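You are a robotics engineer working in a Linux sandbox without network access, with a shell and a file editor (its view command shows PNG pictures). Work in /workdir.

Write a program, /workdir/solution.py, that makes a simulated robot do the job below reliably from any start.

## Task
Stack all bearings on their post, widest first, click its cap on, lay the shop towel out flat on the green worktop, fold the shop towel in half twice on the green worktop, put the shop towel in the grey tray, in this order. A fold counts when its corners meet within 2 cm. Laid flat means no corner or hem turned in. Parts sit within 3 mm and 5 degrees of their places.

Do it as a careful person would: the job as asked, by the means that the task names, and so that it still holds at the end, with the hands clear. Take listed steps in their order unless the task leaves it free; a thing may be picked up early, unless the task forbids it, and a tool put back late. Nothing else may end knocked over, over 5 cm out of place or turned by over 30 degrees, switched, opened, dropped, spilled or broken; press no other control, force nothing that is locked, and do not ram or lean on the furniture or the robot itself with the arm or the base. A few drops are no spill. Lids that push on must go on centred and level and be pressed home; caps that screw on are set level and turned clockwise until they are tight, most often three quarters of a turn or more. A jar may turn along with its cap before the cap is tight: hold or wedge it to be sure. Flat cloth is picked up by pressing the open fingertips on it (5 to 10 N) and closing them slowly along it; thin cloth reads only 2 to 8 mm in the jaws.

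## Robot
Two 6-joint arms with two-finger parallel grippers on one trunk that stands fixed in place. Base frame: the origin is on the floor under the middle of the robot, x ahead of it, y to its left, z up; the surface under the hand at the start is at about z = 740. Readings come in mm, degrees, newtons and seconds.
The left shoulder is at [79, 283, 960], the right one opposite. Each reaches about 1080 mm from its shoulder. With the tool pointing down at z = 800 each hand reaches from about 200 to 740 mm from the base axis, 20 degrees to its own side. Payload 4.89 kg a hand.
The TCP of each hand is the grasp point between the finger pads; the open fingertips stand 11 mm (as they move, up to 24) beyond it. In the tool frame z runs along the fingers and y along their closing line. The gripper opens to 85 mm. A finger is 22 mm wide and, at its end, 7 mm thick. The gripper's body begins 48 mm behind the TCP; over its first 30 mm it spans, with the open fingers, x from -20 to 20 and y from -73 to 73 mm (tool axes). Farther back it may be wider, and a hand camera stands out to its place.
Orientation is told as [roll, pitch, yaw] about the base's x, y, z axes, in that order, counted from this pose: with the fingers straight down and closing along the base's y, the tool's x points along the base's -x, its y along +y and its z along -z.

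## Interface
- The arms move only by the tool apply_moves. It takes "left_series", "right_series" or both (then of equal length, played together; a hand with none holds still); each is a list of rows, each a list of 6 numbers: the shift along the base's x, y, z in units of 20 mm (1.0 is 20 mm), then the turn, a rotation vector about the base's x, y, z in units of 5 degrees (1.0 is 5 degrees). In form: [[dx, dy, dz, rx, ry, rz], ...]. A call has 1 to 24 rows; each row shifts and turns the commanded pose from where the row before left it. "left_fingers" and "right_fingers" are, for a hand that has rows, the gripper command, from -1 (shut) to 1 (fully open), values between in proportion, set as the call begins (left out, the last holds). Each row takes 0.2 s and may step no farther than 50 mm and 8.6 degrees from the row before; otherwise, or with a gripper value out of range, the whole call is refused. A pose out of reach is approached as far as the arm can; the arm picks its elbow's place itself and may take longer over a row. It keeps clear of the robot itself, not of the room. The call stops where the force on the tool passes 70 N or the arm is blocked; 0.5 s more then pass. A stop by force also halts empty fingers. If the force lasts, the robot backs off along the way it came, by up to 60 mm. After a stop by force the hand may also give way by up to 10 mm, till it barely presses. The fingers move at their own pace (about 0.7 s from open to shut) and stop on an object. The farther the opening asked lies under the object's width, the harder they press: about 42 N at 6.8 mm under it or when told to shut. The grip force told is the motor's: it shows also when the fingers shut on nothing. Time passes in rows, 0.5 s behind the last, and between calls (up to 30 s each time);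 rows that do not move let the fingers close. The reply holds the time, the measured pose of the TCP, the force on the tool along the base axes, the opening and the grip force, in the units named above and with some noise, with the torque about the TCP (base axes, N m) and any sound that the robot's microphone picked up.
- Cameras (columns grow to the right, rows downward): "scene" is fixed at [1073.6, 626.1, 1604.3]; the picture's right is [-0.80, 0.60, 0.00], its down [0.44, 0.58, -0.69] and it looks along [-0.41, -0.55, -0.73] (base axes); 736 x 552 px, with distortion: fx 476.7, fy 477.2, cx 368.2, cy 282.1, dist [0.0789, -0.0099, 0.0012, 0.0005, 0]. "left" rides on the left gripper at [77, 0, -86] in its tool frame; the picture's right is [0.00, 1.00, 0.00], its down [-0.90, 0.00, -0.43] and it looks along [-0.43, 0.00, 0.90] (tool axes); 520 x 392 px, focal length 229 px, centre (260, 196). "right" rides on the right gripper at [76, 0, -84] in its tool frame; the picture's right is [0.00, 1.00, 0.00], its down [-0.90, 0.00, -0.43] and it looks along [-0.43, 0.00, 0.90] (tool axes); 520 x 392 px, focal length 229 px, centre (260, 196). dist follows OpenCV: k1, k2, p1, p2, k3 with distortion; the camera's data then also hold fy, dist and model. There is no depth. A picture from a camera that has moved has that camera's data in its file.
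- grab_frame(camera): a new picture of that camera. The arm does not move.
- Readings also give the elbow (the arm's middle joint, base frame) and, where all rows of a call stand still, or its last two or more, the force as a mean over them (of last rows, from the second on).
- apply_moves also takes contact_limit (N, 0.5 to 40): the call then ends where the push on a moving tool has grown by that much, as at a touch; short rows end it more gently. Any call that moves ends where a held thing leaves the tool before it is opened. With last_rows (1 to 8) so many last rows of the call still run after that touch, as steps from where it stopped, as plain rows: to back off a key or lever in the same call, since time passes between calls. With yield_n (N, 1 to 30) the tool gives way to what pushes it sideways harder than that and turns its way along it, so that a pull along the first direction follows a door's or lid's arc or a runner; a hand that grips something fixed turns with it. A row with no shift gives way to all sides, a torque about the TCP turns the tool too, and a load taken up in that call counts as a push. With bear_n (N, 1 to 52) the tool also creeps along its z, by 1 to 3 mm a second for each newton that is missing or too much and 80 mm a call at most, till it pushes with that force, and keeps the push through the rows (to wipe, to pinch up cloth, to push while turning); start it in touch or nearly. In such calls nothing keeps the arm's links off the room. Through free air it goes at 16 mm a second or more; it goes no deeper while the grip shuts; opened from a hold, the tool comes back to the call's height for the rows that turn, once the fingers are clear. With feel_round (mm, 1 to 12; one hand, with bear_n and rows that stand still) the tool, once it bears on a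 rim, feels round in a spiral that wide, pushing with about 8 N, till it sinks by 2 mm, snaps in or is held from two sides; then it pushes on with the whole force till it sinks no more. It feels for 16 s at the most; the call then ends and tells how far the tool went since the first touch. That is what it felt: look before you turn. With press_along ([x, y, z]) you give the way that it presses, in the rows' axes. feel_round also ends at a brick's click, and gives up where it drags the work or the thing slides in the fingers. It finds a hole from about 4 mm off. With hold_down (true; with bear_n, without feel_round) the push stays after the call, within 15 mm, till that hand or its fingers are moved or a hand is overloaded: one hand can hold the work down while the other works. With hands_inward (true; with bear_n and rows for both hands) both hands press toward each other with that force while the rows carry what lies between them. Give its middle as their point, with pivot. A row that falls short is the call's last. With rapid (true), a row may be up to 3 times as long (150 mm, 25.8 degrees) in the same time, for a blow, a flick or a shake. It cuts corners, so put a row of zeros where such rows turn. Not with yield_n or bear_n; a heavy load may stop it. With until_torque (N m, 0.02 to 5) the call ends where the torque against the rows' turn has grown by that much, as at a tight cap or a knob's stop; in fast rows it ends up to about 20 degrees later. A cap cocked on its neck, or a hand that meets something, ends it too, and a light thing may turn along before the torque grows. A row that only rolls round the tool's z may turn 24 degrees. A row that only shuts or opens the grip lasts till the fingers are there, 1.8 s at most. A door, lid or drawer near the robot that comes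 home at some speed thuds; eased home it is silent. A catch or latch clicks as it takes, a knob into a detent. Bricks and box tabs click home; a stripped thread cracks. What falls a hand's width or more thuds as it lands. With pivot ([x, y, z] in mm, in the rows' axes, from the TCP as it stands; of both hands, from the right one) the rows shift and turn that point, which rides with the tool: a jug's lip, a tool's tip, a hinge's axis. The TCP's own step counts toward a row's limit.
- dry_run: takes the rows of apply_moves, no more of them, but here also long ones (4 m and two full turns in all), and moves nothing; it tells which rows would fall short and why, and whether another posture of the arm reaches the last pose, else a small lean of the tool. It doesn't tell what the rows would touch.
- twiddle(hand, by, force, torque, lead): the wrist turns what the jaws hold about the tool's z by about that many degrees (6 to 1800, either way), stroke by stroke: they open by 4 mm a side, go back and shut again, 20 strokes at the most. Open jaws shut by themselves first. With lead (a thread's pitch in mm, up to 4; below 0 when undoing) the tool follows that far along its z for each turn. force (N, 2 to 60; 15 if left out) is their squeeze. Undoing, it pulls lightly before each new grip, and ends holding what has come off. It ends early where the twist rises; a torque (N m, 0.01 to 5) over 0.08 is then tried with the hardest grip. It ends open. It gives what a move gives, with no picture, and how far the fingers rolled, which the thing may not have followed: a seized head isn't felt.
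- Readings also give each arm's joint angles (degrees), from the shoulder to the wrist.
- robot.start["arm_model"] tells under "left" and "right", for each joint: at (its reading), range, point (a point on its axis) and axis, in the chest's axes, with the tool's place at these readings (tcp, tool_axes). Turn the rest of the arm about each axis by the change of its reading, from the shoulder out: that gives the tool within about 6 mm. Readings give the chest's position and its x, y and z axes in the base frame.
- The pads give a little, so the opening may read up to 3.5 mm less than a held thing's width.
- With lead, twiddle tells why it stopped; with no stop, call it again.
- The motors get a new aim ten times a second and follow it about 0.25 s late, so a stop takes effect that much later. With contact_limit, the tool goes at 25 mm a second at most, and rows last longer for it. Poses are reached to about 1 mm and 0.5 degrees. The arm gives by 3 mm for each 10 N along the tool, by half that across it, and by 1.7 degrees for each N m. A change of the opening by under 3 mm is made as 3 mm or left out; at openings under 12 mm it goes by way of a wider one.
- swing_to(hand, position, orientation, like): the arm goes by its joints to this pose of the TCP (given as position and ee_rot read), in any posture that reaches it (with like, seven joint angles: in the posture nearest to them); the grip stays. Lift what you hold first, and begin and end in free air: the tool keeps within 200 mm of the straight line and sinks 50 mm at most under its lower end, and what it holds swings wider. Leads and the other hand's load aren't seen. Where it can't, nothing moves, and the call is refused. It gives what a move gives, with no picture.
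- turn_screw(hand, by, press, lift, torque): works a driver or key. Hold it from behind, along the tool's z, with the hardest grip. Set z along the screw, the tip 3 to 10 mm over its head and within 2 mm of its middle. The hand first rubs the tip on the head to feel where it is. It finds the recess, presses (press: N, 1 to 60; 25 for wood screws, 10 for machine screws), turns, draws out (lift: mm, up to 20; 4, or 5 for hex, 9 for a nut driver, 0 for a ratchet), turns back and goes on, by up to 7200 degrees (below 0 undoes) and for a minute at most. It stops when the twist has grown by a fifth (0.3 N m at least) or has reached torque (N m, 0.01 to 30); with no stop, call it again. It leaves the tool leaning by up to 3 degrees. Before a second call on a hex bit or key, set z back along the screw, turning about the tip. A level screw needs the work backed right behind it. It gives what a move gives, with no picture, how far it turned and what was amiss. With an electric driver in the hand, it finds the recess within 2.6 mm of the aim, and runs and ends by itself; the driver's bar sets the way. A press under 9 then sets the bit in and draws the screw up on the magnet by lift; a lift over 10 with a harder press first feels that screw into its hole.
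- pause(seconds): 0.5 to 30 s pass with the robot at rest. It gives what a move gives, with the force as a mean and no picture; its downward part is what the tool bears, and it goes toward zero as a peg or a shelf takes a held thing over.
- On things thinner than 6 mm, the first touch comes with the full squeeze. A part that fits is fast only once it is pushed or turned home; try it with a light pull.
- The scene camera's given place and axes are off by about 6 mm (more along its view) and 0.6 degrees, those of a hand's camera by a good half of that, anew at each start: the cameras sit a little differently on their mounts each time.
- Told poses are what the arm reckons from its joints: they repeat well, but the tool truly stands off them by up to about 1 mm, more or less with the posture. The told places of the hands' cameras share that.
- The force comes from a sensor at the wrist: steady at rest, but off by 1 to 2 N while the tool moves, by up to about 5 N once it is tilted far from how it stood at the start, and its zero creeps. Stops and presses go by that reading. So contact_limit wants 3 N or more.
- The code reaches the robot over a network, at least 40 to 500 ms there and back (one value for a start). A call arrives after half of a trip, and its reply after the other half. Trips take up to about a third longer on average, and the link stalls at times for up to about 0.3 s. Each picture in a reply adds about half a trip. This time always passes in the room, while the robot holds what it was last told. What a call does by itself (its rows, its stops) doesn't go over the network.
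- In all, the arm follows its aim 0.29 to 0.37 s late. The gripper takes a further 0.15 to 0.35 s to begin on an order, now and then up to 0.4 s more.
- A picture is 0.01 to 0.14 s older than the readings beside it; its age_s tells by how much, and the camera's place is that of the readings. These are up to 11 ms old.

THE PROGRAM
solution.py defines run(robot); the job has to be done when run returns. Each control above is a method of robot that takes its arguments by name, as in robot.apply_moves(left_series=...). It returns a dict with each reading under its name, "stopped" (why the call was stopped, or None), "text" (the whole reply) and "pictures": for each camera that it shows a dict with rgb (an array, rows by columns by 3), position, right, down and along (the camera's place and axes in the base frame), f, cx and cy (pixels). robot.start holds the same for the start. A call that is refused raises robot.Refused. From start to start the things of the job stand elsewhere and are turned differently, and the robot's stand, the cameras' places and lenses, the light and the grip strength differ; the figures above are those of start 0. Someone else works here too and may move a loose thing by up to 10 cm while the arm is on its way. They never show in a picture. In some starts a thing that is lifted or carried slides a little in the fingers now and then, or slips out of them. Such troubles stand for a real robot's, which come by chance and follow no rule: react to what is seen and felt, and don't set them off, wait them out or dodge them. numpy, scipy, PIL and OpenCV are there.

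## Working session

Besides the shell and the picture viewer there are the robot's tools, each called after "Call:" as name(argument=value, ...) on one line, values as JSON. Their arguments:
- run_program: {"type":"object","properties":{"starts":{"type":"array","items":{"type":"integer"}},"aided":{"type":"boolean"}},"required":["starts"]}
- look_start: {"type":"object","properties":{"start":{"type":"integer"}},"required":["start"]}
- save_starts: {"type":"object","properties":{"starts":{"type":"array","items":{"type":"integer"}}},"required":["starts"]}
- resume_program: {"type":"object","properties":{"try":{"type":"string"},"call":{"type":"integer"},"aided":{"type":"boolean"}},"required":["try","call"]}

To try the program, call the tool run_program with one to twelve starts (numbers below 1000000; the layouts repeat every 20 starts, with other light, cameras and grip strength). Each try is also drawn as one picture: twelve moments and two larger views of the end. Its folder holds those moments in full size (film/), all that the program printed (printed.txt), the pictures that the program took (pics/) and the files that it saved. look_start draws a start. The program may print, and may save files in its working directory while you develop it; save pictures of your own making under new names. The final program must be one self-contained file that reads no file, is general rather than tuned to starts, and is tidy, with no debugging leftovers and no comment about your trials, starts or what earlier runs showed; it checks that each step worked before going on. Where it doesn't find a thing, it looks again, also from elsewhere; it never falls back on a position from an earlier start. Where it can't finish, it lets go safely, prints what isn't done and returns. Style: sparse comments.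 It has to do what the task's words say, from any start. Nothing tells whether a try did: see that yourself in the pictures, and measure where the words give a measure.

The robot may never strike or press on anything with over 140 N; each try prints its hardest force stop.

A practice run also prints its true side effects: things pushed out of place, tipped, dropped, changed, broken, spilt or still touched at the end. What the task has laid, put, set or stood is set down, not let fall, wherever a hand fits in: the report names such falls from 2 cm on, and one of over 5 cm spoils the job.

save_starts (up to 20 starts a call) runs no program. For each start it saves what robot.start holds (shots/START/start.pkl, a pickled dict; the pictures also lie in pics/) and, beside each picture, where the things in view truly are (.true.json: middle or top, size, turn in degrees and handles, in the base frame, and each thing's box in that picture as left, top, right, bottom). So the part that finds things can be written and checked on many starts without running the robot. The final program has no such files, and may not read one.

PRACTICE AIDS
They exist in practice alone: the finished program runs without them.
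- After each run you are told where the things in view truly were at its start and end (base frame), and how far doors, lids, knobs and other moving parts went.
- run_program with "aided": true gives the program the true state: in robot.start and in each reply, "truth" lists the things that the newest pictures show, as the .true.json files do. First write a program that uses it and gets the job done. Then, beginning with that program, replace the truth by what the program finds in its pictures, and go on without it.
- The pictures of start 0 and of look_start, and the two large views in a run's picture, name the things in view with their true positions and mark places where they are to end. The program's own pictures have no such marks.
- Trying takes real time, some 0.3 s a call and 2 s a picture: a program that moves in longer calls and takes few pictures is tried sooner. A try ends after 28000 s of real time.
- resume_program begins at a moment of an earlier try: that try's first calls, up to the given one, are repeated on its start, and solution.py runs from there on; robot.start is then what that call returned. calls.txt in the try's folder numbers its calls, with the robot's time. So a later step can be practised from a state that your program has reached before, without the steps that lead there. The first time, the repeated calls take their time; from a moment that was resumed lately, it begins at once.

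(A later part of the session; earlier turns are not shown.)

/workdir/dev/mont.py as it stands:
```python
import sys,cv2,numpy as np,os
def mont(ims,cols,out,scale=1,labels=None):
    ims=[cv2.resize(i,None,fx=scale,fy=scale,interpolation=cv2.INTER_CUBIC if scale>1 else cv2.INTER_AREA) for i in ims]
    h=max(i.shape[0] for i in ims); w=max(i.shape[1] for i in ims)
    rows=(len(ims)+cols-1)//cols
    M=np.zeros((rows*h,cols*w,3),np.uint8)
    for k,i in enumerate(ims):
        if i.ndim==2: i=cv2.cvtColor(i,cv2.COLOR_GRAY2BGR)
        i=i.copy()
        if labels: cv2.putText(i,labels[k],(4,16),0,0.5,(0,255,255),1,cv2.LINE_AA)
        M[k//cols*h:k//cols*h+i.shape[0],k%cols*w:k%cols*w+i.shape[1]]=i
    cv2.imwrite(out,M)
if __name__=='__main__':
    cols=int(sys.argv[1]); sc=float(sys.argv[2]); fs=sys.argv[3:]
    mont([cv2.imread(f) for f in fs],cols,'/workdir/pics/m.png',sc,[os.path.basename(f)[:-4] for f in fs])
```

```bash
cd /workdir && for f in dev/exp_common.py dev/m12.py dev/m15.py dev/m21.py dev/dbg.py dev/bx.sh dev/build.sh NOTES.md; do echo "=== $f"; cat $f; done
```

```text
=== dev/exp_common.py

HOVER=130.0
PARK={"left":pose((430,470),1050),"right":pose((430,-520),1050)}
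RELEASE=14;TILT=30;LANDING=16;FLAP=25;PATH=((0,.1,.3,.4,.55,1),(0,.09,.26,.28,.22,0))
def setup(robot,overview=True):
    dbg(time.time()); dbg_truth(robot.start)
    rig=Rig(robot)
    views=[]
    for k,(l,r) in enumerate((((500,330),(500,-130)),((720,170),(720,-330)),((480,60),(500,-560)))):
        rig.travel({'left':pose(l,1100,0,8),'right':pose(r,1100,0,8)},dict.fromkeys(HANDS,85))
        if k==0: [rig.calibrate(h) for h in HANDS]
        views+=[rig.look(h) for h in HANDS]
    dbg_views('overview',views,mount=rig.mount)
    post=np.array(TRUTH['bearing post']['centre']); W=post[:2]+(274,-350)
    tr=TRUTH['grey tray']; tc=np.array(tr.get('top',tr.get('centre')))[:2]; ty=wrap(tr['yaw'],90)
    ymax=tc[1]+130*(abs(np.cos(np.radians(ty)))+abs(np.sin(np.radians(ty))))
    def clear(p,w):
        cam=p[:3]+axes(p)@[77,0,-86]
        for s in (1,-1):
            f=p[:2]+s*(w/2+4)*axes(p)[:2,1]
            if (np.abs(f-W-(-189,390))<(164,109)).all() or max(abs((f-tc)@direction(ty)),abs((f-tc)@direction(ty+90)))<136: return False
        return norm(cam[:2]-post[:2])>70
    bench=Item(front=W[0]-394,spot=np.array([max(W[0]-394+28,425)+197,max((ymax+W[1]+285)/2,W[1]+285-222)]),clear=clear,tc=tc,ty=ty)
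    return rig,bench,TowelJob(rig,bench)
=== dev/m12.py
def xtray(job, cloth, k=0):
    rig, bench = job.rig, job.bench
    tc, ty = bench.tc, bench.ty
    c = cloth.frame[k]
    tip = c.tip + c.inward * ((cloth.edge - c.tip) @ c.inward).min()
    h = job.hold(tip, c.inward, 32, 70, 5.5); L = 255; way = ty - 135; reach = 110
    d = direction(way); turn = wrap(way - heading(-h.inward))
    def seq(P):
        p = P['right']; yaw = p[5] + turn
        return {'right': [shifted(p, *(L * 0.5 * h.inward), dz=L + 50), pose(tc - 190 * d, job.touch + L + 50, yaw), pose(tc - 190 * d, job.touch + L, yaw), pose(tc - 110 * d, job.touch + L - 50, yaw), pose(tc + reach * d, job.touch + 20, yaw)]}
    P = job.arrange({'right': h}, {'right': turn}, seq)
    dbg_corners(rig, 'stack'); dbg('   tip', tip, c.tip)
    if P and job.hover(P, {'right': h.width}) and job.pinch({'right': h}, P):
        dbg_corners(rig, 'pinched'); dbg('   tips', tips(rig.pose('right')), rig.opening('right'))
        w = seq(P)['right']
        job.glide({'right': w[0]}, 10); dbg_corners(rig, 'carry'); dbg('   tips', tips(rig.pose('right')), rig.opening('right')); dbg_image('hang', rig.robot.grab_frame(camera='scene')['pictures']['scene']['rgb'])
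        job.glide({'right': w[1]}, 12); job.glide({'right': w[2]}, 4)
        rig.follow({'right': [*np.linspace(w[2], w[3], 4), *(w[3] + eased(14)[:, None] * (w[4] - w[3]))]}); dbg_corners(rig, 'in tray')
        job.let_go(['right'], 30)
        rig.travel({'right': pose(tc + (30, 0), 1000, 0, 15)}, {'right': 85}); v = rig.look('right'); dbg_views('tray', [v], mount=rig.mount); dbg_towel('tray'); dbg_gaps('tray')
        dbg_image('cloth', Plan([v], tc - 200, tc + 200, 750).rgb)
    else: dbg('no transfer')
def run(robot):
    global TILT, LANDING, PATH
    rig, bench, job = setup(robot)
    key = int(robot.start['left_position'][0]) % 3
    TILT, LANDING = ((30, 16), (35, 12), (20, 20))[key]
    dbg('VARIANT', TILT, LANDING)
    cloth = job.flatten(5)
    dbg('FLAT', job.is_flat(cloth))
    if not job.is_open(cloth): return
    if not job.fold(cloth, 1): dbg('no fold 1'); return
    cloth = job.survey(); dbg_gaps('fold1')
    job.slide(cloth, bench.spot + (0, 50), 90 - heading(cloth.box.axes[0]), 2)
    cloth = job.survey(); dbg_gaps('turned')
    if not job.fold(cloth, 2): dbg('no fold 2'); return
    cloth = job.survey(); dbg_gaps('fold2')
    xtray(job, cloth)
    dbg(time.time())
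=== dev/m15.py
MODE='spine'; PATHK='spin'; LOW=30
def look_tray(job):
    rig, tc = job.rig, job.bench.tc
    rig.travel({'right': pose(tc + (60, 0), 1020, 0, 18)}, {'right': 85}); v = rig.look('right'); dbg_views('tray', [v], mount=rig.mount); dbg_towel('tray'); dbg_gaps('tray')
    dbg_image('cloth', Plan([v], tc - 200, tc + 200, 750).rgb)
def peek(job, tag, side=True):
    dbg_corners(job.rig, tag); dbg_gaps(tag); dbg('   tips', tips(job.rig.pose('right')), job.rig.opening('right'))
    if side: dbg_image('hang', job.rig.robot.grab_frame(camera='left')['pictures']['left']['rgb'])
def run(robot):
    dbg_truth(robot.start); dbg(MODE)
    rig = Rig(robot)
    rig.calibrate('right')
    tc, ty, W = np.array([588., -474]), 1.0, np.array([747., -110])
    bench = Item(front=W[0] - 394, spot=np.array([622., -60]), clear=lambda p, w: True, tc=tc, ty=ty)
    job = TowelJob(rig, bench)
    cloth = job.survey(); dbg_gaps('stack')
    d = cloth.box.axes[0]
    a, b = cloth.frame[2], cloth.frame[3]
    edge = (a.tip + b.tip) / 2; inward = -d
    h = {'spine': job.hold(edge, inward, 19, 44, 4), 'deep': job.hold(edge, inward, 36, 80, 5), 'ridge': job.hold(edge, inward, 55, 70, 0.6),
         'pleat': job.hold(edge + 14 * inward, perp(inward), 0, 64, 0.6), 'small': job.hold(edge, inward, 12, 30, 4)}[MODE]
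    P = job.arrange({'right': h}); p = P['right']
    h.layers = 4
    rig.travel({'left': pose((600, 290), 930, -90, -50), 'right': shifted(p, dz=HOVER)}, {'right': h.width})
    job.pinch({'right': h}, P); peek(job, 'pinched')
    p = rig.pose('right'); r = 70; c0 = p[:2] - r * d; a0 = heading(d); a1 = ty - 90; d1 = direction(a1)
    def at(c, a, z): return pose(c + r * direction(a), job.touch + z, p[5] + a - a0)
    if PATHK == 'spin':
        c1 = c0 + (10, -60)
        rig.follow({'right': [at(c0 + t * (c1 - c0), a0 + t * (a1 - a0), 14 + min(1, 3 * t) * (LOW - 14)) for t in eased(20)]}); peek(job, 'turned')
    else:
        c1 = c0.copy(); way = []
        for t in eased(20):
            a = a0 + t * (a1 - a0); c1 = c0 + 60 * np.array([np.sin(np.radians(a0 - a)), np.cos(np.radians(a0 - a)) - 1])
            way.append(at(c1, a, 14 + min(1, 3 * t) * (LOW - 14)))
        rig.follow({'right': way}); peek(job, 'turned')
    c2 = tc - (175 + r) * d1; c3 = tc - (30 + r) * d1; c4 = tc + (62 - r) * d1
    job.glide({'right': at(c2, a1, 62)}, 10); peek(job, 'rim')
    job.glide({'right': at(c3, a1, 62)}, 10); peek(job, 'half', False)
    job.glide({'right': at(c4, a1, 22)}, 10); peek(job, 'in', False)
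    job.let_go(['right'], 30)
    look_tray(job)
=== dev/m21.py
def overview(rig):
    views = []
    for k, (left, right, pitch) in enumerate((((500, 330), (500, -130), 18), ((720, 170), (720, -330), 8), ((480, 60), (500, -560), 18))):
        rig.travel({"left": pose(left, 1100, 0, pitch), "right": pose(right, 1100, 0, pitch)}, dict.fromkeys(HANDS, 85))
        if k == 0: [rig.calibrate(h) for h in HANDS]
        views += [rig.look(hand) for hand in HANDS]
    dbg_views("overview", views, mount=rig.mount)
    return views
def run(robot):
    dbg(time.time()); dbg_truth(robot.start)
    rig = Rig(robot)
    bench = Bench(overview(rig))
    job = StackJob(rig, bench)
    try:
        for part in BEARINGS: job.stack(part)
        job.cap()
        dbg('DONE')
    except Unfinished as e:
        dbg('UNFINISHED', e); print(e)
    job.rise()
    dbg(time.time())
=== dev/dbg.py
import builtins, pickle, time
import numpy as _np
_np.set_printoptions(precision=1, suppress=True, linewidth=220)
TRUTH = {}
def dbg(*a):
    with open("log.txt", "a") as f: builtins.print(*[round(float(x), 2) if isinstance(x, (float, _np.floating)) else x for x in a], file=f)
def dbg_if(c, *a):
    if c: dbg(*a)
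def dbg_truth(r):
    t = r.get('truth') or []
    if isinstance(t, dict): t = t['things']
    for x in t: TRUTH[x['name']] = x
def dbg_towel(tag=''):
    t = TRUTH.get('shop towel')
    if t: dbg('   TRUE', tag, [[int(v) for v in c] for c in t['own_corners']], t['lies_open'], t['top_z'])
def dbg_move(rig, rows, fingers, options):
    s = rig.state
    dbg('      mv', s['clock'], len(next(iter(rows.values()))), {k[0]: round(float(v)) for k, v in (fingers or {}).items()} or '', {k: v for k, v in options.items() if k != 'rapid'} or '',
        *[f"|{h[0]} {rig.pose(h)} F{rig.force(h)} o{s[h+'_opening']}/{s[h+'_finger_force']:.0f}" for h in rows], (s['stopped'] or '')[:110], *[f'{k}={v}' for k, v in s.items() if 'sound' in k or 'heard' in k])
_COUNT = {}
def dbg_save(tag, obj):
    _COUNT[tag] = _COUNT.get(tag, -1) + 1
    with open(f'{tag}_{_COUNT[tag]:02d}.pkl', 'wb') as f: pickle.dump((obj, dict(TRUTH)), f)
def dbg_views(tag, views, **extra):
    dbg_save(tag, dict(views=[(v.picture, v.tool, v.opening) for v in views], **extra))
def dbg_image(tag, rgb):
    import cv2
    _COUNT['i' + tag] = _COUNT.get('i' + tag, -1) + 1
    cv2.imwrite(f"{tag}_{_COUNT['i'+tag]:02d}.jpg", _np.clip(rgb, 0, 255).astype('uint8')[..., ::-1])
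def draw_cloth(c, marks=(), truth=None):
    import cv2
    v = _np.clip(c.plan.rgb, 0, 255).astype('uint8').copy()
    P = lambda p: tuple(int(round(x)) for x in c.plan.cell(p[:2])[::-1])
    if c.found:
        cv2.polylines(v, [_np.array([P(p) for p in c.edge])], True, (255, 255, 255), 1)
        for k in c.corners:
            cv2.putText(v, f'{k.quality:.2f}/{k.kind}', P(k.tip + (-6, -30)), 0, 0.7, (255, 255, 0) if k.quality > 0.45 else (0, 0, 0), 2)
        cv2.putText(v, f'{c.cover:.2f} {c.box.sides[0]:.0f}x{c.box.sides[1]:.0f}', (5, v.shape[0] - 10), 0, 0.8, (255, 255, 0), 2)
    t = truth or TRUTH.get('shop towel')
    if t:
        for i, p in enumerate(t['own_corners']): cv2.circle(v, P(p), 7, (0, 255, 255) if i % 2 else (255, 0, 255), 2)
    for p in marks: cv2.circle(v, P(p), 6, (0, 0, 255), -1)
    return v
def dbg_cloth(c, marks=()):
    dbg_image('cloth', draw_cloth(c, marks))
def dbg_peek(rig, tag):
    if 'truth' in rig.robot.start:
        dbg_truth(rig.robot.grab_frame(camera='scene')); dbg_towel(tag)
def dbg_corners(rig, tag):
    if 'truth' in rig.robot.start:
        for cam in ('right', 'left', 'scene'):
            r = rig.robot.grab_frame(camera=cam); dbg_truth(r)
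            t = r.get('truth') or []
            if any(x['name'] == 'shop towel' for x in (t['things'] if isinstance(t, dict) else t)): break
        dbg_towel(tag)
        return _np.array(TRUTH['shop towel']['own_corners'])[:, :2]
def dbg_gaps(tag):
    t = TRUTH.get('shop towel')
    if t:
        C = _np.array(t["own_corners"])
        dbg('GAPS', tag, _np.sort([_np.linalg.norm(C[i] - C[j]) for i in range(4) for j in range(i)]).round(), t['lies_open'])
def dbg_fit(tag, f, *a):
    t = TRUTH.get(f.part.name if f.part.name != 'cap' else 'keeper cap')
    c = (f.top + f.foot) / 2
    dbg('   FIT', tag, f.part.name[:5], 'n%02d' % _COUNT.get('look', -1), c, 'tilt', round(slant(f.normal)), 'score', getattr(f, 'score', 0.0), *(('err', c - t['centre'], 'ttilt', t.get('tilt')) if t else ()), *a)
=== dev/bx.sh
#!/bin/bash
cd /workdir; cat dev/exp_common.py $1 > /tmp/main.py; dev/build.sh /tmp/main.py
=== dev/build.sh
#!/bin/bash
# usage: build.sh main.py  (debug build)
cd /workdir; cat dev/dbg.py src/p[0-8]*.py ${1:-src/p9_main.py} > solution.py; python3 -c "import ast;ast.parse(open('solution.py').read())"; date
=== NOTES.md
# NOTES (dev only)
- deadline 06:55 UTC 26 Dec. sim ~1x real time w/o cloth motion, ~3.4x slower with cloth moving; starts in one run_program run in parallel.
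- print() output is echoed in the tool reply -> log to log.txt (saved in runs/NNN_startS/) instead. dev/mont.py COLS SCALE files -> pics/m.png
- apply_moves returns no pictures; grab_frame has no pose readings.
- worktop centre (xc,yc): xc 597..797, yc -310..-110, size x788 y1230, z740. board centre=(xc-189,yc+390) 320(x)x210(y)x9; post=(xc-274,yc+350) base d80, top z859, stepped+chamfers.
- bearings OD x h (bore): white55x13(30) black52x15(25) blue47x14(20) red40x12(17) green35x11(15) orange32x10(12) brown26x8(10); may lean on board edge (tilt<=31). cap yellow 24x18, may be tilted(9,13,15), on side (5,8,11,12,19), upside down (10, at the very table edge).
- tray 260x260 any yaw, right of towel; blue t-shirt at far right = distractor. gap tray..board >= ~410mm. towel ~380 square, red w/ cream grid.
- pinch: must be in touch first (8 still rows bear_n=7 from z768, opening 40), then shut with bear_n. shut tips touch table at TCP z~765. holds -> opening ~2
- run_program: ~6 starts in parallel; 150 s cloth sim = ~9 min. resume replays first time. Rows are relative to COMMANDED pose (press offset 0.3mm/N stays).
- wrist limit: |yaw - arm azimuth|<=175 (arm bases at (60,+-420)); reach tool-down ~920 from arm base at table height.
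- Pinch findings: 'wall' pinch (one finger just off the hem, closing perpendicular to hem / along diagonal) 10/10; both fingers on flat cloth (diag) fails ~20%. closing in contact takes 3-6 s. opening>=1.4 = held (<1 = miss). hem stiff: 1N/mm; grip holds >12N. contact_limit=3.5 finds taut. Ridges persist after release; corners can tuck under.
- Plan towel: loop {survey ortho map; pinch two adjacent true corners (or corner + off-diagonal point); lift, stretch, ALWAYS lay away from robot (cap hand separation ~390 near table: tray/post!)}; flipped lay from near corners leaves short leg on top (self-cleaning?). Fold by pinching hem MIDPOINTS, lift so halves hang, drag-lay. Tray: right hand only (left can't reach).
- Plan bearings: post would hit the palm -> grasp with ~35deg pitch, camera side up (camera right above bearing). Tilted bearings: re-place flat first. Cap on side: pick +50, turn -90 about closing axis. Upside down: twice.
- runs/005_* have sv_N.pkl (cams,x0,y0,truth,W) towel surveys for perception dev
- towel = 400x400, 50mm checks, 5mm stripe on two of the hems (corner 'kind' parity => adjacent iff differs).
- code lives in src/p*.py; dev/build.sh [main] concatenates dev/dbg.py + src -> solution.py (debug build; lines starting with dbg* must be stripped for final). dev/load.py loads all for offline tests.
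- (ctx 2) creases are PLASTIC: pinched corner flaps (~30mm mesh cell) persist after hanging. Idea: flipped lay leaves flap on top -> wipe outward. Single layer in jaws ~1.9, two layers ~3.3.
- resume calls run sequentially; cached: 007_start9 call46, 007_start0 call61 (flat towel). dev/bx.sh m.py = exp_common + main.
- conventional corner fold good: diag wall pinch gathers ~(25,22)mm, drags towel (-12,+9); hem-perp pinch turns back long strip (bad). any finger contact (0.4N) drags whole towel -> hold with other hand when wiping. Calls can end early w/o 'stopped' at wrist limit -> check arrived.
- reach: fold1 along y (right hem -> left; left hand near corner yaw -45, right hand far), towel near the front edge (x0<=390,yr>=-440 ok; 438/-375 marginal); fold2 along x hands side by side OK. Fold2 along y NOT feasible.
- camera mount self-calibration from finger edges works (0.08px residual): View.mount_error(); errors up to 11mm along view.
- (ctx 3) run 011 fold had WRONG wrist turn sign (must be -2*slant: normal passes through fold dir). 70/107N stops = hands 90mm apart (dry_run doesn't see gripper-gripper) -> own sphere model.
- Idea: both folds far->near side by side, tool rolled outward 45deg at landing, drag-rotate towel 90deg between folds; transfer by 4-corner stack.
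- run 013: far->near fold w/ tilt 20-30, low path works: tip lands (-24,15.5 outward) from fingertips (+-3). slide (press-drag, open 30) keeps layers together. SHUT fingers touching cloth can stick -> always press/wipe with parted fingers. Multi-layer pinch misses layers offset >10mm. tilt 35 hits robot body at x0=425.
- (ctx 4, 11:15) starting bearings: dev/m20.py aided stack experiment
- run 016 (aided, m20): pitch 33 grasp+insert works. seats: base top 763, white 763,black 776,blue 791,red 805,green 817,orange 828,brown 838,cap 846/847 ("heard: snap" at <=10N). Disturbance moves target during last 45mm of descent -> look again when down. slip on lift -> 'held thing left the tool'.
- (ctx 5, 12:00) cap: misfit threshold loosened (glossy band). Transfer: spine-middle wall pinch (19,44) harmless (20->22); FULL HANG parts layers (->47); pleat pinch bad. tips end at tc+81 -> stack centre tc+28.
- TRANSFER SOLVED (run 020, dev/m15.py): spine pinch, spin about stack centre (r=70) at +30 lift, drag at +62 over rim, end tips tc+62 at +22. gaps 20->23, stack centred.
```

```bash
cd /workdir && ls runs | tr '\n' ' '; ls runs/013_start16 | tr '\n' ' '; echo; for d in runs/013_start*; do echo == $d; grep -v "^      mv\|   post\|TRUE\|dry:" $d/log.txt | cut -c1-210 | head -40; done | head -150
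```

```text
002_start10 003_start1 003_start14 003_start4 004_start1 004_start4 005_start0 005_start12 005_start13 005_start16 005_start18 005_start2 005_start5 005_start9 006_start16 007_start0 007_start13 007_start16 007_start2 007_start5 007_start9 008_start9 009_start0 010_start3 011_start0 011_start12 011_start16 011_start18 011_start3 011_start9 012_start9 013_start0 013_start12 013_start16 013_start18 013_start3 013_start9 014_start16 015_start16 016_start0 016_start9 017_start10 017_start18 017_start5 018_start16 019_start16 020_start16 calls.txt cloth_00.jpg cloth_01.jpg cloth_02.jpg cloth_03.jpg cloth_04.jpg cloth_05.jpg cloth_06.jpg cloth_07.jpg film film.png hang_00.jpg hover_00.pkl hover_01.pkl log.txt mid_00.pkl mid_01.pkl mid_02.pkl mid_03.pkl mid_04.pkl mid_05.pkl overview_00.pkl pics printed.txt solution.py survey_00.pkl survey_01.pkl survey_02.pkl survey_03.pkl survey_04.pkl survey_05.pkl survey_06.pkl tray_00.pkl 
== runs/013_start0
1798194601.44
VARIANT 30 16
survey 16.4 0.25 [160. 233. 203. 208.] [ 0.  26.5 13.5 17.1] [(array([807., -73.]), np.float64(0.59), 1)]
spread [(array([799., -91.]), 1, np.float64(0.84)), (array([ 790., -271.]), None, 0.03)] {'left': np.float64(2.9020400770048695), 'right': np.float64(2.9020400770048695)} False
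   taut 267.3 ['left', 'right']
survey 61.4 0.76 [317. 397. 346. 374.] [ 6.5  4.3 10.6 31.8] [(array([442., -37.]), np.float64(0.84), 0), (array([824.,  13.]), np.float64(0.44), 1), (array([ 489., -353.]), np.float64(0.39), 1)]
spread [(array([815.,  -4.]), 1, np.float64(0.63)), (array([457., -49.]), 0, 1.0)] {'left': 151.10349248646122, 'right': -5.740180603255112} True
   taut 355.85 ['left', 'right']
survey 108.1 0.97 [393. 395. 395. 389.] [ 2.3  4.3 15.   1. ] [(array([ 443., -346.]), np.float64(0.84), 1), (array([434.,  51.]), np.float64(0.76), 0), (array([ 833., -337.]), np.float64(0.75), 0)]
survey 127.9 0.97 [393. 395. 397. 390.] [1.7 4.  4.7 1.8] [(array([ 444., -346.]), np.float64(0.82), 1), (array([434.,  51.]), np.float64(0.77), 0), (array([ 834., -338.]), np.float64(0.77), 0), (array([830.,  
FLAT True
   mover left [826.   59.7] [2.9 0.4] 4.67
   mover right [ 832.8 -337. ] [-0.6  0.6] 1.83
   tips [814.2  44.9 749.5] [ 817.9 -322.3  747.8] 1.5 1.5 [ 0.  -9.5 -0.2]
   target left [455.3  50. ] [24.3  2.4] tips [523.3  31.6 792.1] [ 0.6 -1.8 -0.3]
   target right [ 442.9 -337.4] [-0.3  7.6] tips [ 532.3 -324.2  790.8] [-1.  -0.6 -0.7]
   target left [455.2  51.1] [-0.   1.1] tips [486.8  31.3 763.9] [ 0.7 -1.3 -0.4]
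   target right [ 443.  -339.3] [ 0.1 -1.9] tips [ 474.  -317.5  764.2] [-0.5 -2.  -1.4]
   target left [455.2  51.5] [-0.   0.4] tips [472.8  34.1 757.2] [ 0.9 -1.8 -0.2]
   target right [ 443.  -340.7] [ 0.  -1.4] tips [ 460.5 -320.9  757.6] [-0.5 -1.6 -1.5]
survey 169.8 0.48 [399. 186. 396. 198.] [7.3 8.2 0.  0.9] [(array([ 436., -337.]), np.float64(0.69), 0), (array([ 633., -348.]), np.float64(0.51), 0), (array([444.,  50.]), np.float64(0.48), 1)]
GAPS fold1 [ 15.  18. 384. 385. 392. 392.] 0.5
survey 189.7 0.49 [201. 389. 202. 396.] [6.3 5.5 0.  7. ] [(array([446.,  22.]), np.float64(0.76), 0), (array([842.,  -3.]), np.float64(0.66), 0), (array([ 822., -203.]), np.float64(0.65), 0), (array([ 435., -1
GAPS turned [ 16.  17. 384. 385. 393. 393.] 0.49
   mover left [833.6  -3. ] [ 1.6 -5.7] 0.0
   mover right [ 827.6 -204.6] [-0.1 -0.4] 7.03
   tips [820.3 -24.4 749.2] [ 811.8 -185.1  749.7] 3.0 1.9 [ -1.  -19.4  -0.3]
   target left [445.   20.4] [-0.7 -5.6] tips [534.   -2.6 792.3] [ -2.  -16.4  -0.5]
   target right [ 432.9 -172.6] [0.2 2.1] tips [ 525.6 -161.1  791.9] [ 2.1 13.7 -0.4]
   target left [444.7  18.3] [-0.3 -2.1] tips [475.8   0.2 765.1] [ -1.1 -12.5  -0.3]
   target right [ 432.9 -173.5] [-0.1 -0.9] tips [ 466.6 -157.   765.7] [ 1.1  8.4 -1.6]
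   target left [444.7  17.7] [-0.1 -0.6] tips [460.7  -0.6 759.1] [ -0.8 -11.9  -0.2]
   target right [ 432.8 -174.3] [-0.1 -0.9] tips [ 450.8 -157.8  759.2] [ 1.1  8.4 -1.2]
survey 232.4 0.27 [200. 213. 201. 218.] [ 2.6 22.5  3.4  9.2] [(array([ 398., -176.]), np.float64(0.62), 0)]
GAPS fold2 [ 16.  39.  42. 205. 210. 242.] 0.27
   tip [ 402.  -172.8] [ 400.1 -174.5]
   tips [ 426.6 -151.4  750.1] 3.3
   tips [ 523.7  -65.7 1045.1] 3.3
GAPS tray [ 40. 104. 292. 302. 333. 353.] 0.3
1798195593.13
== runs/013_start12
1798194602.36
VARIANT 35 12
survey 14.3 0.24 [168. 219. 193. 202.] [ 4.1 24.  17.3 18.4] [(array([551.,   3.]), np.float64(0.32), 1)]
spread [(array([549., -24.]), None, 0.16), (array([ 454., -224.]), None, 0.08)] {'left': 25.540061268121065, 'right': 25.540061268121065} True
   taut 379.4 ['left', 'right']
survey 55.3 0.57 [366. 297. 361. 309.] [ 2.8 15.3  inf 14.8] [(array([ 550., -143.]), np.float64(0.81), 0)]
spread [(array([773., 106.]), None, 0.09), (array([ 568., -139.]), 0, 1.0)] {'left': 103.31797828449334, 'right': -65.55326829070373} True
   taut 311.81 ['left', 'right']
survey 91.1 0.98 [373. 358. 399. 393.] [0.9 0.  5.7 4.3] [(array([ 825., -255.]), np.float64(0.79), 0), (array([ 433., -234.]), np.float64(0.77), 1), (array([454., 167.]), np.float64(0.33), 0)]
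spread [(array([ 447., -221.]), 1, 1.0), (array([ 812., -241.]), 0, 1.0)] {'left': 0.8925791876995675, 'right': -175.5149324617448} True
   taut 350.89 ['left', 'right']
survey 134.5 0.97 [389. 396. 398. 395.] [35.   3.3 11.6  5.2] [(array([431., 111.]), np.float64(0.78), 0), (array([ 828., -272.]), np.float64(0.73), 0)]
survey 160.9 0.97 [389. 396. 398. 394.] [33.5  3.6  5.1  4.5] [(array([431., 112.]), np.float64(0.81), 0), (array([826., 117.]), np.float64(0.71), 1), (array([ 828., -272.]), np.float64(0.69), 0)]
spread [(array([446.,  97.]), 1, 0.7), (array([ 464., -236.]), 0, 0.7)] {'left': 91.26418591585121, 'right': -88.12282594987119} True
   taut 307.4 ['left', 'right']
survey 199.8 0.88 [377. 364. 389. 367.] [ 2.6  6.   2.7 30.4] [(array([432.,  82.]), np.float64(0.74), 1), (array([796.,  98.]), np.float64(0.33), 1)]
spread [(array([779.,  80.]), 1, 0.6), (array([ 798., -213.]), 0, 0.6)] {'left': np.float64(-3.7075556843431627), 'right': np.float64(-3.7075556843431627)} False
   taut 297.3 ['left', 'right']
survey 234.7 0.85 [361. 363. 390. 354.] [ 0.   5.9  2.9 23.1] [(array([466.,  87.]), np.float64(0.75), 1), (array([ 804., -303.]), np.float64(0.33), 0), (array([ 475., -273.]), np.float64(0.31), 0)]
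FLAT False
== runs/013_start16
1798194601.86
VARIANT 20 20
survey 15.5 0.25 [139. 258. 177. 225.] [13.1 13.9 21.3  0. ] []
spread [(array([724.,  68.]), None, 0.15), (array([ 633., -167.]), None, 0.17)] {'left': np.float64(21.154905151949237), 'right': np.float64(21.154905151949237)} False
   taut 430.1 ['left', 'right']
survey 55.1 0.51 [435. 310. 410. 358.] [ 2.2 39.   inf 59.8] [(array([ 557., -108.]), np.float64(0.83), 0), (array([809., 201.]), np.float64(0.82), 1)]
spread [(array([809., 182.]), 1, 1.0), (array([ 576., -107.]), 0, 1.0)] {'left': 143.0932875924832, 'right': -49.334472157199684} True
   taut 354.32 ['left', 'right']
survey 94.8 0.99 [395. 403. 397. 396.] [ 0.   4.3 19.6  5.3] [(array([ 829., -239.]), np.float64(0.81), 0), (array([427., 151.]), np.float64(0.8), 0), (array([ 433., -250.]), np.float64(0.75), 1)]
survey 109.8 0.99 [397. 404. 396. 396.] [0.  5.1 6.7 4.3] [(array([ 829., -238.]), np.float64(0.83), 0), (array([427., 151.]), np.float64(0.83), 0), (array([825., 155.]), np.float64(0.74), 1), (array([ 431., -2
FLAT True
   mover left [829.1 157. ] [-1.1  0.4] 6.67
   mover right [ 828.8 -239.5] [3.4 1.2] 4.29
   tips [813.2 142.4 749.6] [ 816.9 -224.7  749. ] 1.5 2.1 [ 0.  -5.8 -0.4]
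   target left [441.5 152.3] [16.3  0.3] tips [516.3 133.  795.2] [ 0.1 -0.5  0.1]
   target right [ 447.6 -235.5] [14.6  9.5] tips [ 524.8 -224.1  796.2] [1.1 0.5 0. ]
   target left [441.5 151.7] [-0.  -0.6] tips [473.9 133.7 767.8] [ 0.2 -0.3  0.3]
   target right [ 447.6 -236.4] [-0.  -0.9] tips [ 479.2 -215.9  768.2] [1.1 1.  0.1]
   target left [441.4 151.1] [-0.  -0.6] tips [459.2 133.9 761.3] [-0.2 -0.1  0.3]
   target right [ 447.6 -237.5] [-0.  -1.1] tips [ 464.8 -219.   760.2] [0.7 1.  0. ]
survey 144.0 0.49 [402. 198. 397. 193.] [6.6 5.9 0.  0. ] [(array([ 632., -252.]), np.float64(0.73), 1), (array([437., 152.]), np.float64(0.73), 1), (array([ 438., -243.]), np.float64(0.68), 0), (array([633., 1
GAPS fold1 [  9.  10. 386. 389. 390. 393.] 0.5
survey 162.8 0.51 [205. 398. 200. 401.] [7.5 2.  0.  5.7] [(array([424., 108.]), np.float64(0.82), 1), (array([830.,  97.]), np.float64(0.78), 1), (array([ 815., -104.]), np.float64(0.69), 0), (array([422., -93
GAPS turned [  9.  11. 385. 389. 390. 394.] 0.5
   mover left [825.5  95.4] [-0.9 -4.6] 0.0
   mover right [ 818.5 -104.8] [2. 1.] 5.7
   tips [809.7  75.7 749.9] [805.5 -83.8 749.5] 2.9 2.9 [ -1.  -20.1  -0.7]
   target left [427.3  99.4] [ -0.1 -10.1] tips [519.8  86.5 795.9] [ -0.8 -14.   -0.3]
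   target right [428.1 -90.9] [10.1  4.1] tips [511.2 -77.3 796.6] [ 1.6 14.1  0. ]
   target left [427.3  98.8] [-0.  -0.6] tips [458.3  82.7 769.4] [-0.1 -3.9 -0.1]
   target right [428.1 -90.3] [-0.   0.6] tips [460.2 -76.4 768.6] [0.  4.  0.1]
   target left [427.3  99.2] [0.  0.4] tips [444.5  82.  762.9] [ 0.3 -0.4  0.1]
   target right [428.1 -90.2] [-0.   0.1] tips [446.9 -74.1 762.8] [0.5 1.3 0.4]
survey 195.0 0.26 [202. 206. 204. 209.] [ 3.9 11.3  3.2  5.5] [(array([618., -92.]), np.float64(0.6), 1), (array([613., 117.]), np.float64(0.44), 0), (array([415., -96.]), np.float64(0.4), 0)]
GAPS fold2 [ 5. 12. 15. 19. 19. 20.] 0.26
   tip [414.6 -93.4] [412.  -96.2]
   tips [436.5 -69.5 750.2] 4.0
   tips [ 526.7   23.  1045.3] 4.0
GAPS tray [ 5. 26. 29. 55. 65. 66.] 0.21
1798195482.61
== runs/013_start18
1798194601.14
VARIANT 30 16
survey 17.6 0.25 [ 94. 226. 193. 184.] [0.  0.  7.  6.8] [(array([ 618., -137.]), np.float64(0.75), 1)]
spread [(array([ 605., -151.]), 1, 1.0), (array([ 529., -337.]), None, 0.09)] {'left': np.float64(22.219833477911266), 'right': np.float64(22.219833477911266)} False
   taut 302.6 ['left', 'right']
survey 59.0 0.8 [322. 395. 336. 342.] [ 1.1  4.1 12.8  7.6] [(array([436., -37.]), np.float64(0.86), 0), (array([ 494., -358.]), np.float64(0.56), 0)]
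spread [(array([805.,   2.]), 1, 0.6), (array([451., -49.]), 0, 1.0)] {'left': 192.76687311658128, 'right': -6.682377744801329} True
   taut 341.93 ['left', 'right']
survey 102.4 0.97 [405. 398. 400. 395.] [29.4  9.  25.1  5.2] [(array([ 828., -332.]), np.float64(0.82), 0), (array([450.,  84.]), np.float64(0.52), 1)]
survey 126.9 0.45 [432. 268. 428. 269.] [32.4  inf 40.5  inf] []
spread [(array([597., -58.]), None, 0.03), (array([ 414., -308.]), None, 0.17)] {'left': 120.41133522655576, 'right': 36.17073363721653} True
   taut 312.5 ['left', 'right']
survey 170.4 0.6 [331. 338. 340. 346.] [ 5.9  0.9  inf 17.7] [(array([ 512., -208.]), np.float64(0.76), 0), (array([628., 101.]), np.float64(0.47), 1)]
spread [(array([636.,  84.]), 1, np.float64(0.67)), (array([ 529., -200.]), 0, 1.0)] {'left': 109.0034103570191, 'right': -68.71762174187262} True
   taut 297.0 ['left', 'right']
survey 214.8 0.79 [295. 385. 330. 391.] [17.1  3.8  0.   4.9] [(array([ 829., -307.]), np.float64(0.74), 0)]
spread [(array([812.,   8.]), 1, 0.6), (array([ 814., -295.]), 0, 1.0)] {'left': np.float64(-0.3731454419274769), 'right': np.float64(-0.3731454419274769)} False
   taut 300.9 ['left', 'right']
survey 256.1 0.87 [383. 398. 346. 393.] [ 2.8 33.   1.7  3.1] [(array([839.,  28.]), np.float64(0.72), 0), (array([ 435., -315.]), np.float64(0.68), 1), (array([ 829., -317.]), np.float64(0.68), 0)]
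FLAT False
== runs/013_start3
1798194600.4
VARIANT 35 12
survey 12.5 0.27 [133. 231. 213. 218.] [ 0.   6.6 15.2 15.9] [(array([ 769., -225.]), np.float64(0.59), 1)]
righ
right h
right h
righ
right hand
spread alone right [ 758. -240.]
   taut 0.0 ['right']
survey 48.9 0.41 [197. 363. 188. 472.] [41.9  0.   inf 19.9] []
spread [(array([ 552., -155.]), None, 0.03), (array([ 800., -245.]), 1, 0.6)] {'left': np.float64(-70.06797272549778), 'right': np.float64(-70.06797272549778)} False
   taut 260.11 ['left', 'right']
survey 88.3 0.92 [385. 937. 392. 389.] [  1.5   0.  413.6  21.9] [(array([444., -30.]), np.float64(0.78), 1), (array([ 461., -416.]), np.float64(0.78), 0)]
spread [(array([ 470., -112.]), None, -0.02), (array([ 473., -402.]), 0, 1.0)] {'left': -3.4795182114264662, 'right': -94.84574553021264} True
   taut 284.9 ['left', 'right']
survey 124.9 0.92 [409. 388. 394. 391.] [17.  13.   7.8  0. ] [(array([450.,  -9.]), np.float64(0.65), 0), (array([829.,  -6.]), np.float64(0.55), 1), (array([ 845., -407.]), np.float64(0.44), 0)]
spread [(array([820., -23.]), 1, np.float64(0.79)), (array([ 831., -394.]), 0, np.float64(0.62))] {'left': np.float64(-1.76423151647748), 'right': np.float64(-1.76423151647748)} False
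   taut 356.1 ['left', 'right']
survey 160.4 0.97 [396. 398. 392. 395.] [15.3  3.7  2.2  9.2] [(array([424., -47.]), np.float64(0.81), 0), (array([819., -40.]), np.float64(0.7), 1), (array([ 830., -423.]), np.float64(0.31), 0)]
survey 185.4 0.97 [397. 399. 393. 395.] [6.7 4.1 3.5 5.9] [(array([423., -46.]), np.float64(0.81), 0), (array([821., -40.]), np.float64(0.71), 1), (array([ 441., -442.]), np.float64(0.63), 1), (array([ 829., -4
FLAT True
no fold 1
== runs/013_start9
1798194602.03
```

```bash
cd /workdir && cat dev/layouts.py dev/fake.py dev/load.py; python3 dev/layouts.py 2>/dev/null | head -30
```

```text
import json,glob,numpy as np,cv2,pickle
L={}
for s in range(20):
    T={}
    for f in glob.glob(f'/workdir/shots/{s}/**/*.true.json',recursive=True):
        d=json.load(open(f))
        for t in (d['things'] if isinstance(d,dict) else d): T[t['name']]=t
    for f in glob.glob(f'/workdir/runs/*_start{s}/overview_00.pkl'):
        for k,t in pickle.load(open(f,'rb'))[1].items(): T.setdefault(k,t)
    if 'grey tray' not in T: print('no tray',s); continue
    if 'green worktop' not in T:
        W=np.array(T['bearing post']['centre'][:2])+(274,-350) if 'bearing post' in T else np.array(T['bearing board']['centre'][:2])+(189,-390); T['green worktop']={'top':list(W)+[740]}
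    L[s]=T
if __name__=='__main__':
    ims=[]
    for s,T in L.items():
        W=np.array(T['green worktop']['top'][:2]); tr=T['grey tray']; tc=np.array(tr.get('top',tr.get('centre')))[:2]; ty=(tr['yaw']+45)%90-45
        h=135.5*(abs(np.cos(np.radians(ty)))+abs(np.sin(np.radians(ty))))
        sh=T.get('blue t-shirt',{}).get('centre'); tw=T['shop towel']['centre']
        print(s,'W',W,'front',W[0]-400,'tray',tc,round(ty),'gap',round(W[1]+285-tc[1]-h),'mid',round((W[1]+285+tc[1]+h)/2),'board x',W[0]-349,W[0]-29,'shirt',sh,'towel',tw)
        im=np.full((500,650,3),255,np.uint8); P=lambda p:(int((650-p[1])/2.6),int(500-p[0]/2.4))
        P=lambda p:(int((550-p[1])/2.2),int(500-p[0]/2.2))
        def box(c,sx,sy,a,col):
            u=np.array([np.cos(np.radians(a)),np.sin(np.radians(a))]); v=np.array([-u[1],u[0]])
            cv2.polylines(im,[np.array([P(c+i*sx/2*u+j*sy/2*v) for i,j in ((1,1),(1,-1),(-1,-1),(-1,1))])],True,col,2)
        box(W,800,1240,0,(0,160,0)); box(W+(-189,390),320,210,0,(0,140,200)); box(tc,271,271,ty,(90,90,90)); cv2.circle(im,P(W+(-274,350)),18,(200,0,0),2)
        if sh: cv2.circle(im,P(sh),52,(255,150,0),2)
        cv2.circle(im,P(tw),50,(0,0,255),1)
        for b in ((60,420),(60,-420)): cv2.circle(im,P(b),int(927/2.2),(200,200,200),1)
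        box(np.array([622,(W[1]+285+tc[1]+h)/2]),400,400,0,(0,0,255)); ims.append(im)
    import sys; sys.path.insert(0,'/workdir/dev'); from mont import mont
    mont(ims,5,'/workdir/pics/m.png',0.55,[str(s) for s in L])
import pickle,sys,os,numpy as np,itertools
from scipy.spatial.transform import Rotation as Ro
os.makedirs('/tmp/fake',exist_ok=True); os.chdir('/tmp/fake'); open('log.txt','w')
class Fake:
    class Refused(Exception): pass
    def __init__(s,start,files):
        s.start=pickle.load(open(f'/workdir/shots/{start}/start.pkl','rb')); s.s={k:v for k,v in s.start.items() if k!='pictures'}
        s.sv=[pickle.load(open(f,'rb')) for f in files]; s.k=0; s.n=0; s.start['truth']=list(s.sv[0][1].values())
    def check(s,kw):
        n={len(kw[h+'_series']) for h in('left','right') if h+'_series' in kw}; assert len(n)==1 and 1<=n.pop()<=24,kw
    def dry_run(s,**kw): s.check(kw); return {'text':'ok'}
    def apply_moves(s,**kw):
        s.check(kw); s.s=dict(s.s); s.s['stopped']=None; s.s['text']=''
        for h in('left','right'):
            if h+'_fingers' in kw: assert h+'_series' in kw; s.s[h+'_opening']=max(2,(kw[h+'_fingers']+1)*42.5)
            for r in kw.get(h+'_series',[]):
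                r=np.array(r); m=3 if kw.get('rapid') else 1
                assert np.linalg.norm(r[:3])*20<=50*m and np.linalg.norm(r[3:])*5<=8.6*m,r
                s.s[h+'_position']=list(np.array(s.s[h+'_position'])+r[:3]*20)
                s.s[h+'_ee_rot']=list((Ro.from_rotvec(r[3:]*5,degrees=True)*Ro.from_euler('xyz',s.s[h+'_ee_rot'],degrees=True)).as_euler('xyz',degrees=True))
                p=s.s[h+'_position']; sg=1 if h=='left' else -1; a=np.array(p[:2])-(60,420*sg)
                s.s[h+'_joint angles']=[-sg*(np.degrees(np.arctan2(a[1],a[0]))+sg*np.degrees(np.arcsin(min(.9,127/np.linalg.norm(a)))))]+[0]*6
        s.s['clock']+=1; return s.s
    def grab_frame(s,camera):
        p=s.s['right_position']
        if camera=='right' and abs(p[2]-1090)<1: s.k=min(s.k+1,len(s.sv)); i=0
        else: i=1
        d,T=s.sv[max(s.k-1,0)]
        return {'pictures':{camera:d['views'][i][0]},'truth':list(T.values())}
if __name__=='__main__':
    g={}; exec(open('/workdir/solution.py').read(),g)
    g['run'](Fake(int(sys.argv[1]),['/workdir/'+f for f in sys.argv[2:]]))
import glob,sys,os,re
sys.path.insert(0,'/workdir/dev')
from mont import mont
exec(open('/workdir/dev/dbg.py').read())
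def dbg(*a): print(*[round(float(x), 2) if isinstance(x, (float, _np.floating)) else x for x in a])
exec(''.join(open(f).read() for f in sorted(glob.glob('/workdir/src/p*.py'))))
0 W [ 797. -210.] front 397.0 tray [ 603. -550.] 6 gap 476 mid -163 board x 448.0 768.0 shirt [895.0, -573.0, 784.0] towel [712.0, -206.0, 761.0]
1 W [ 747. -260.] front 347.0 tray [ 513. -576.] -3 gap 459 mid -204 board x 398.0 718.0 shirt None towel [576.0, -219.0, 758.0]
2 W [ 697. -160.] front 297.0 tray [ 513. -452.] -8 gap 424 mid -87 board x 348.0 668.0 shirt None towel [592.0, -116.0, 762.0]
3 W [ 747. -310.] front 347.0 tray [ 555. -615.] -19 gap 418 mid -234 board x 398.0 718.0 shirt None towel [639.0, -328.0, 760.0]
4 W [ 747. -160.] front 347.0 tray [ 536. -504.] -10 gap 472 mid -111 board x 398.0 718.0 shirt None towel [598.0, -145.0, 760.0]
5 W [ 647. -160.] front 247.0 tray [ 450. -506.] -26 gap 450 mid -100 board x 298.0 618.0 shirt [745.0, -522.0, 784.0] towel [543.0, -176.0, 759.0]
6 W [ 647. -260.] front 247.0 tray [ 465. -616.] -14 gap 477 mid -213 board x 298.0 618.0 shirt None towel [472.0, -182.0, 759.0]
7 W [ 747. -110.] front 347.0 tray [ 588. -467.] -6 gap 493 mid -72 board x 398.0 718.0 shirt None towel [605.0, -59.0, 759.0]
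8 W [ 747. -210.] front 347.0 tray [ 556. -565.] -27 gap 458 mid -154 board x 398.0 718.0 shirt None towel [601.0, -164.0, 760.0]
9 W [ 647. -210.] front 247.0 tray [ 474. -513.] 0 gap 452 mid -151 board x 298.0 618.0 shirt [745.0, -572.0, 784.0] towel [564.0, -126.0, 759.0]
10 W [ 747. -210.] front 347.0 tray [ 566. -519.] -6 gap 445 mid -148 board x 398.0 718.0 shirt [845.0, -572.0, 784.0] towel [563.0, -153.0, 763.0]
11 W [ 647. -160.] front 247.0 tray [ 496. -452.] -4 gap 432 mid -91 board x 298.0 618.0 shirt None towel [611.0, -152.0, 760.0]
12 W [ 647. -160.] front 247.0 tray [ 457. -462.] 30 gap 402 mid -76 board x 298.0 618.0 shirt [745.0, -522.0, 784.0] towel [492.0, -133.0, 760.0]
13 W [ 747. -260.] front 347.0 tray [ 546. -629.] 6 gap 505 mid -228 board x 398.0 718.0 shirt None towel [618.0, -234.0, 761.0]
14 W [ 747. -210.] front 347.0 tray [ 596. -585.] -6 gap 511 mid -181 board x 398.0 718.0 shirt None towel [676.0, -160.0, 758.0]
15 W [ 697. -260.] front 297.0 tray [ 523. -551.] 13 gap 413 mid -182 board x 348.0 668.0 shirt None towel [608.0, -220.0, 760.0]
16 W [ 747. -110.] front 347.0 tray [ 588. -474.] 1 gap 511 mid -81 board x 398.0 718.0 shirt [845.0, -472.0, 784.0] towel [653.0, -65.0, 761.0]
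17 W [ 647. -260.] front 247.0 tray [ 453. -546.] 14 gap 407 mid -178 board x 298.0 618.0 shirt None towel [539.0, -252.0, 759.0]
18 W [ 597. -210.] front 197.0 tray [ 400. -506.] 10 gap 424 mid -137 board x 248.0 568.0 shirt [695.0, -572.0, 784.0] towel [496.0, -235.0, 761.0]
19 W [ 797. -210.] front 397.0 tray [ 594. -512.] -3 gap 445 mid -147 board x 448.0 768.0 shirt None towel [708.0, -167.0, 761.0]
```

```bash
cd /workdir && python3 dev/mont.py 4 0.55 runs/013_start16/cloth_0[0-7].jpg; cp pics/m.png pics/m1.png; python3 dev/layouts.py >/dev/null; cp pics/m.png pics/m2.png
```

```text
(no output)
```

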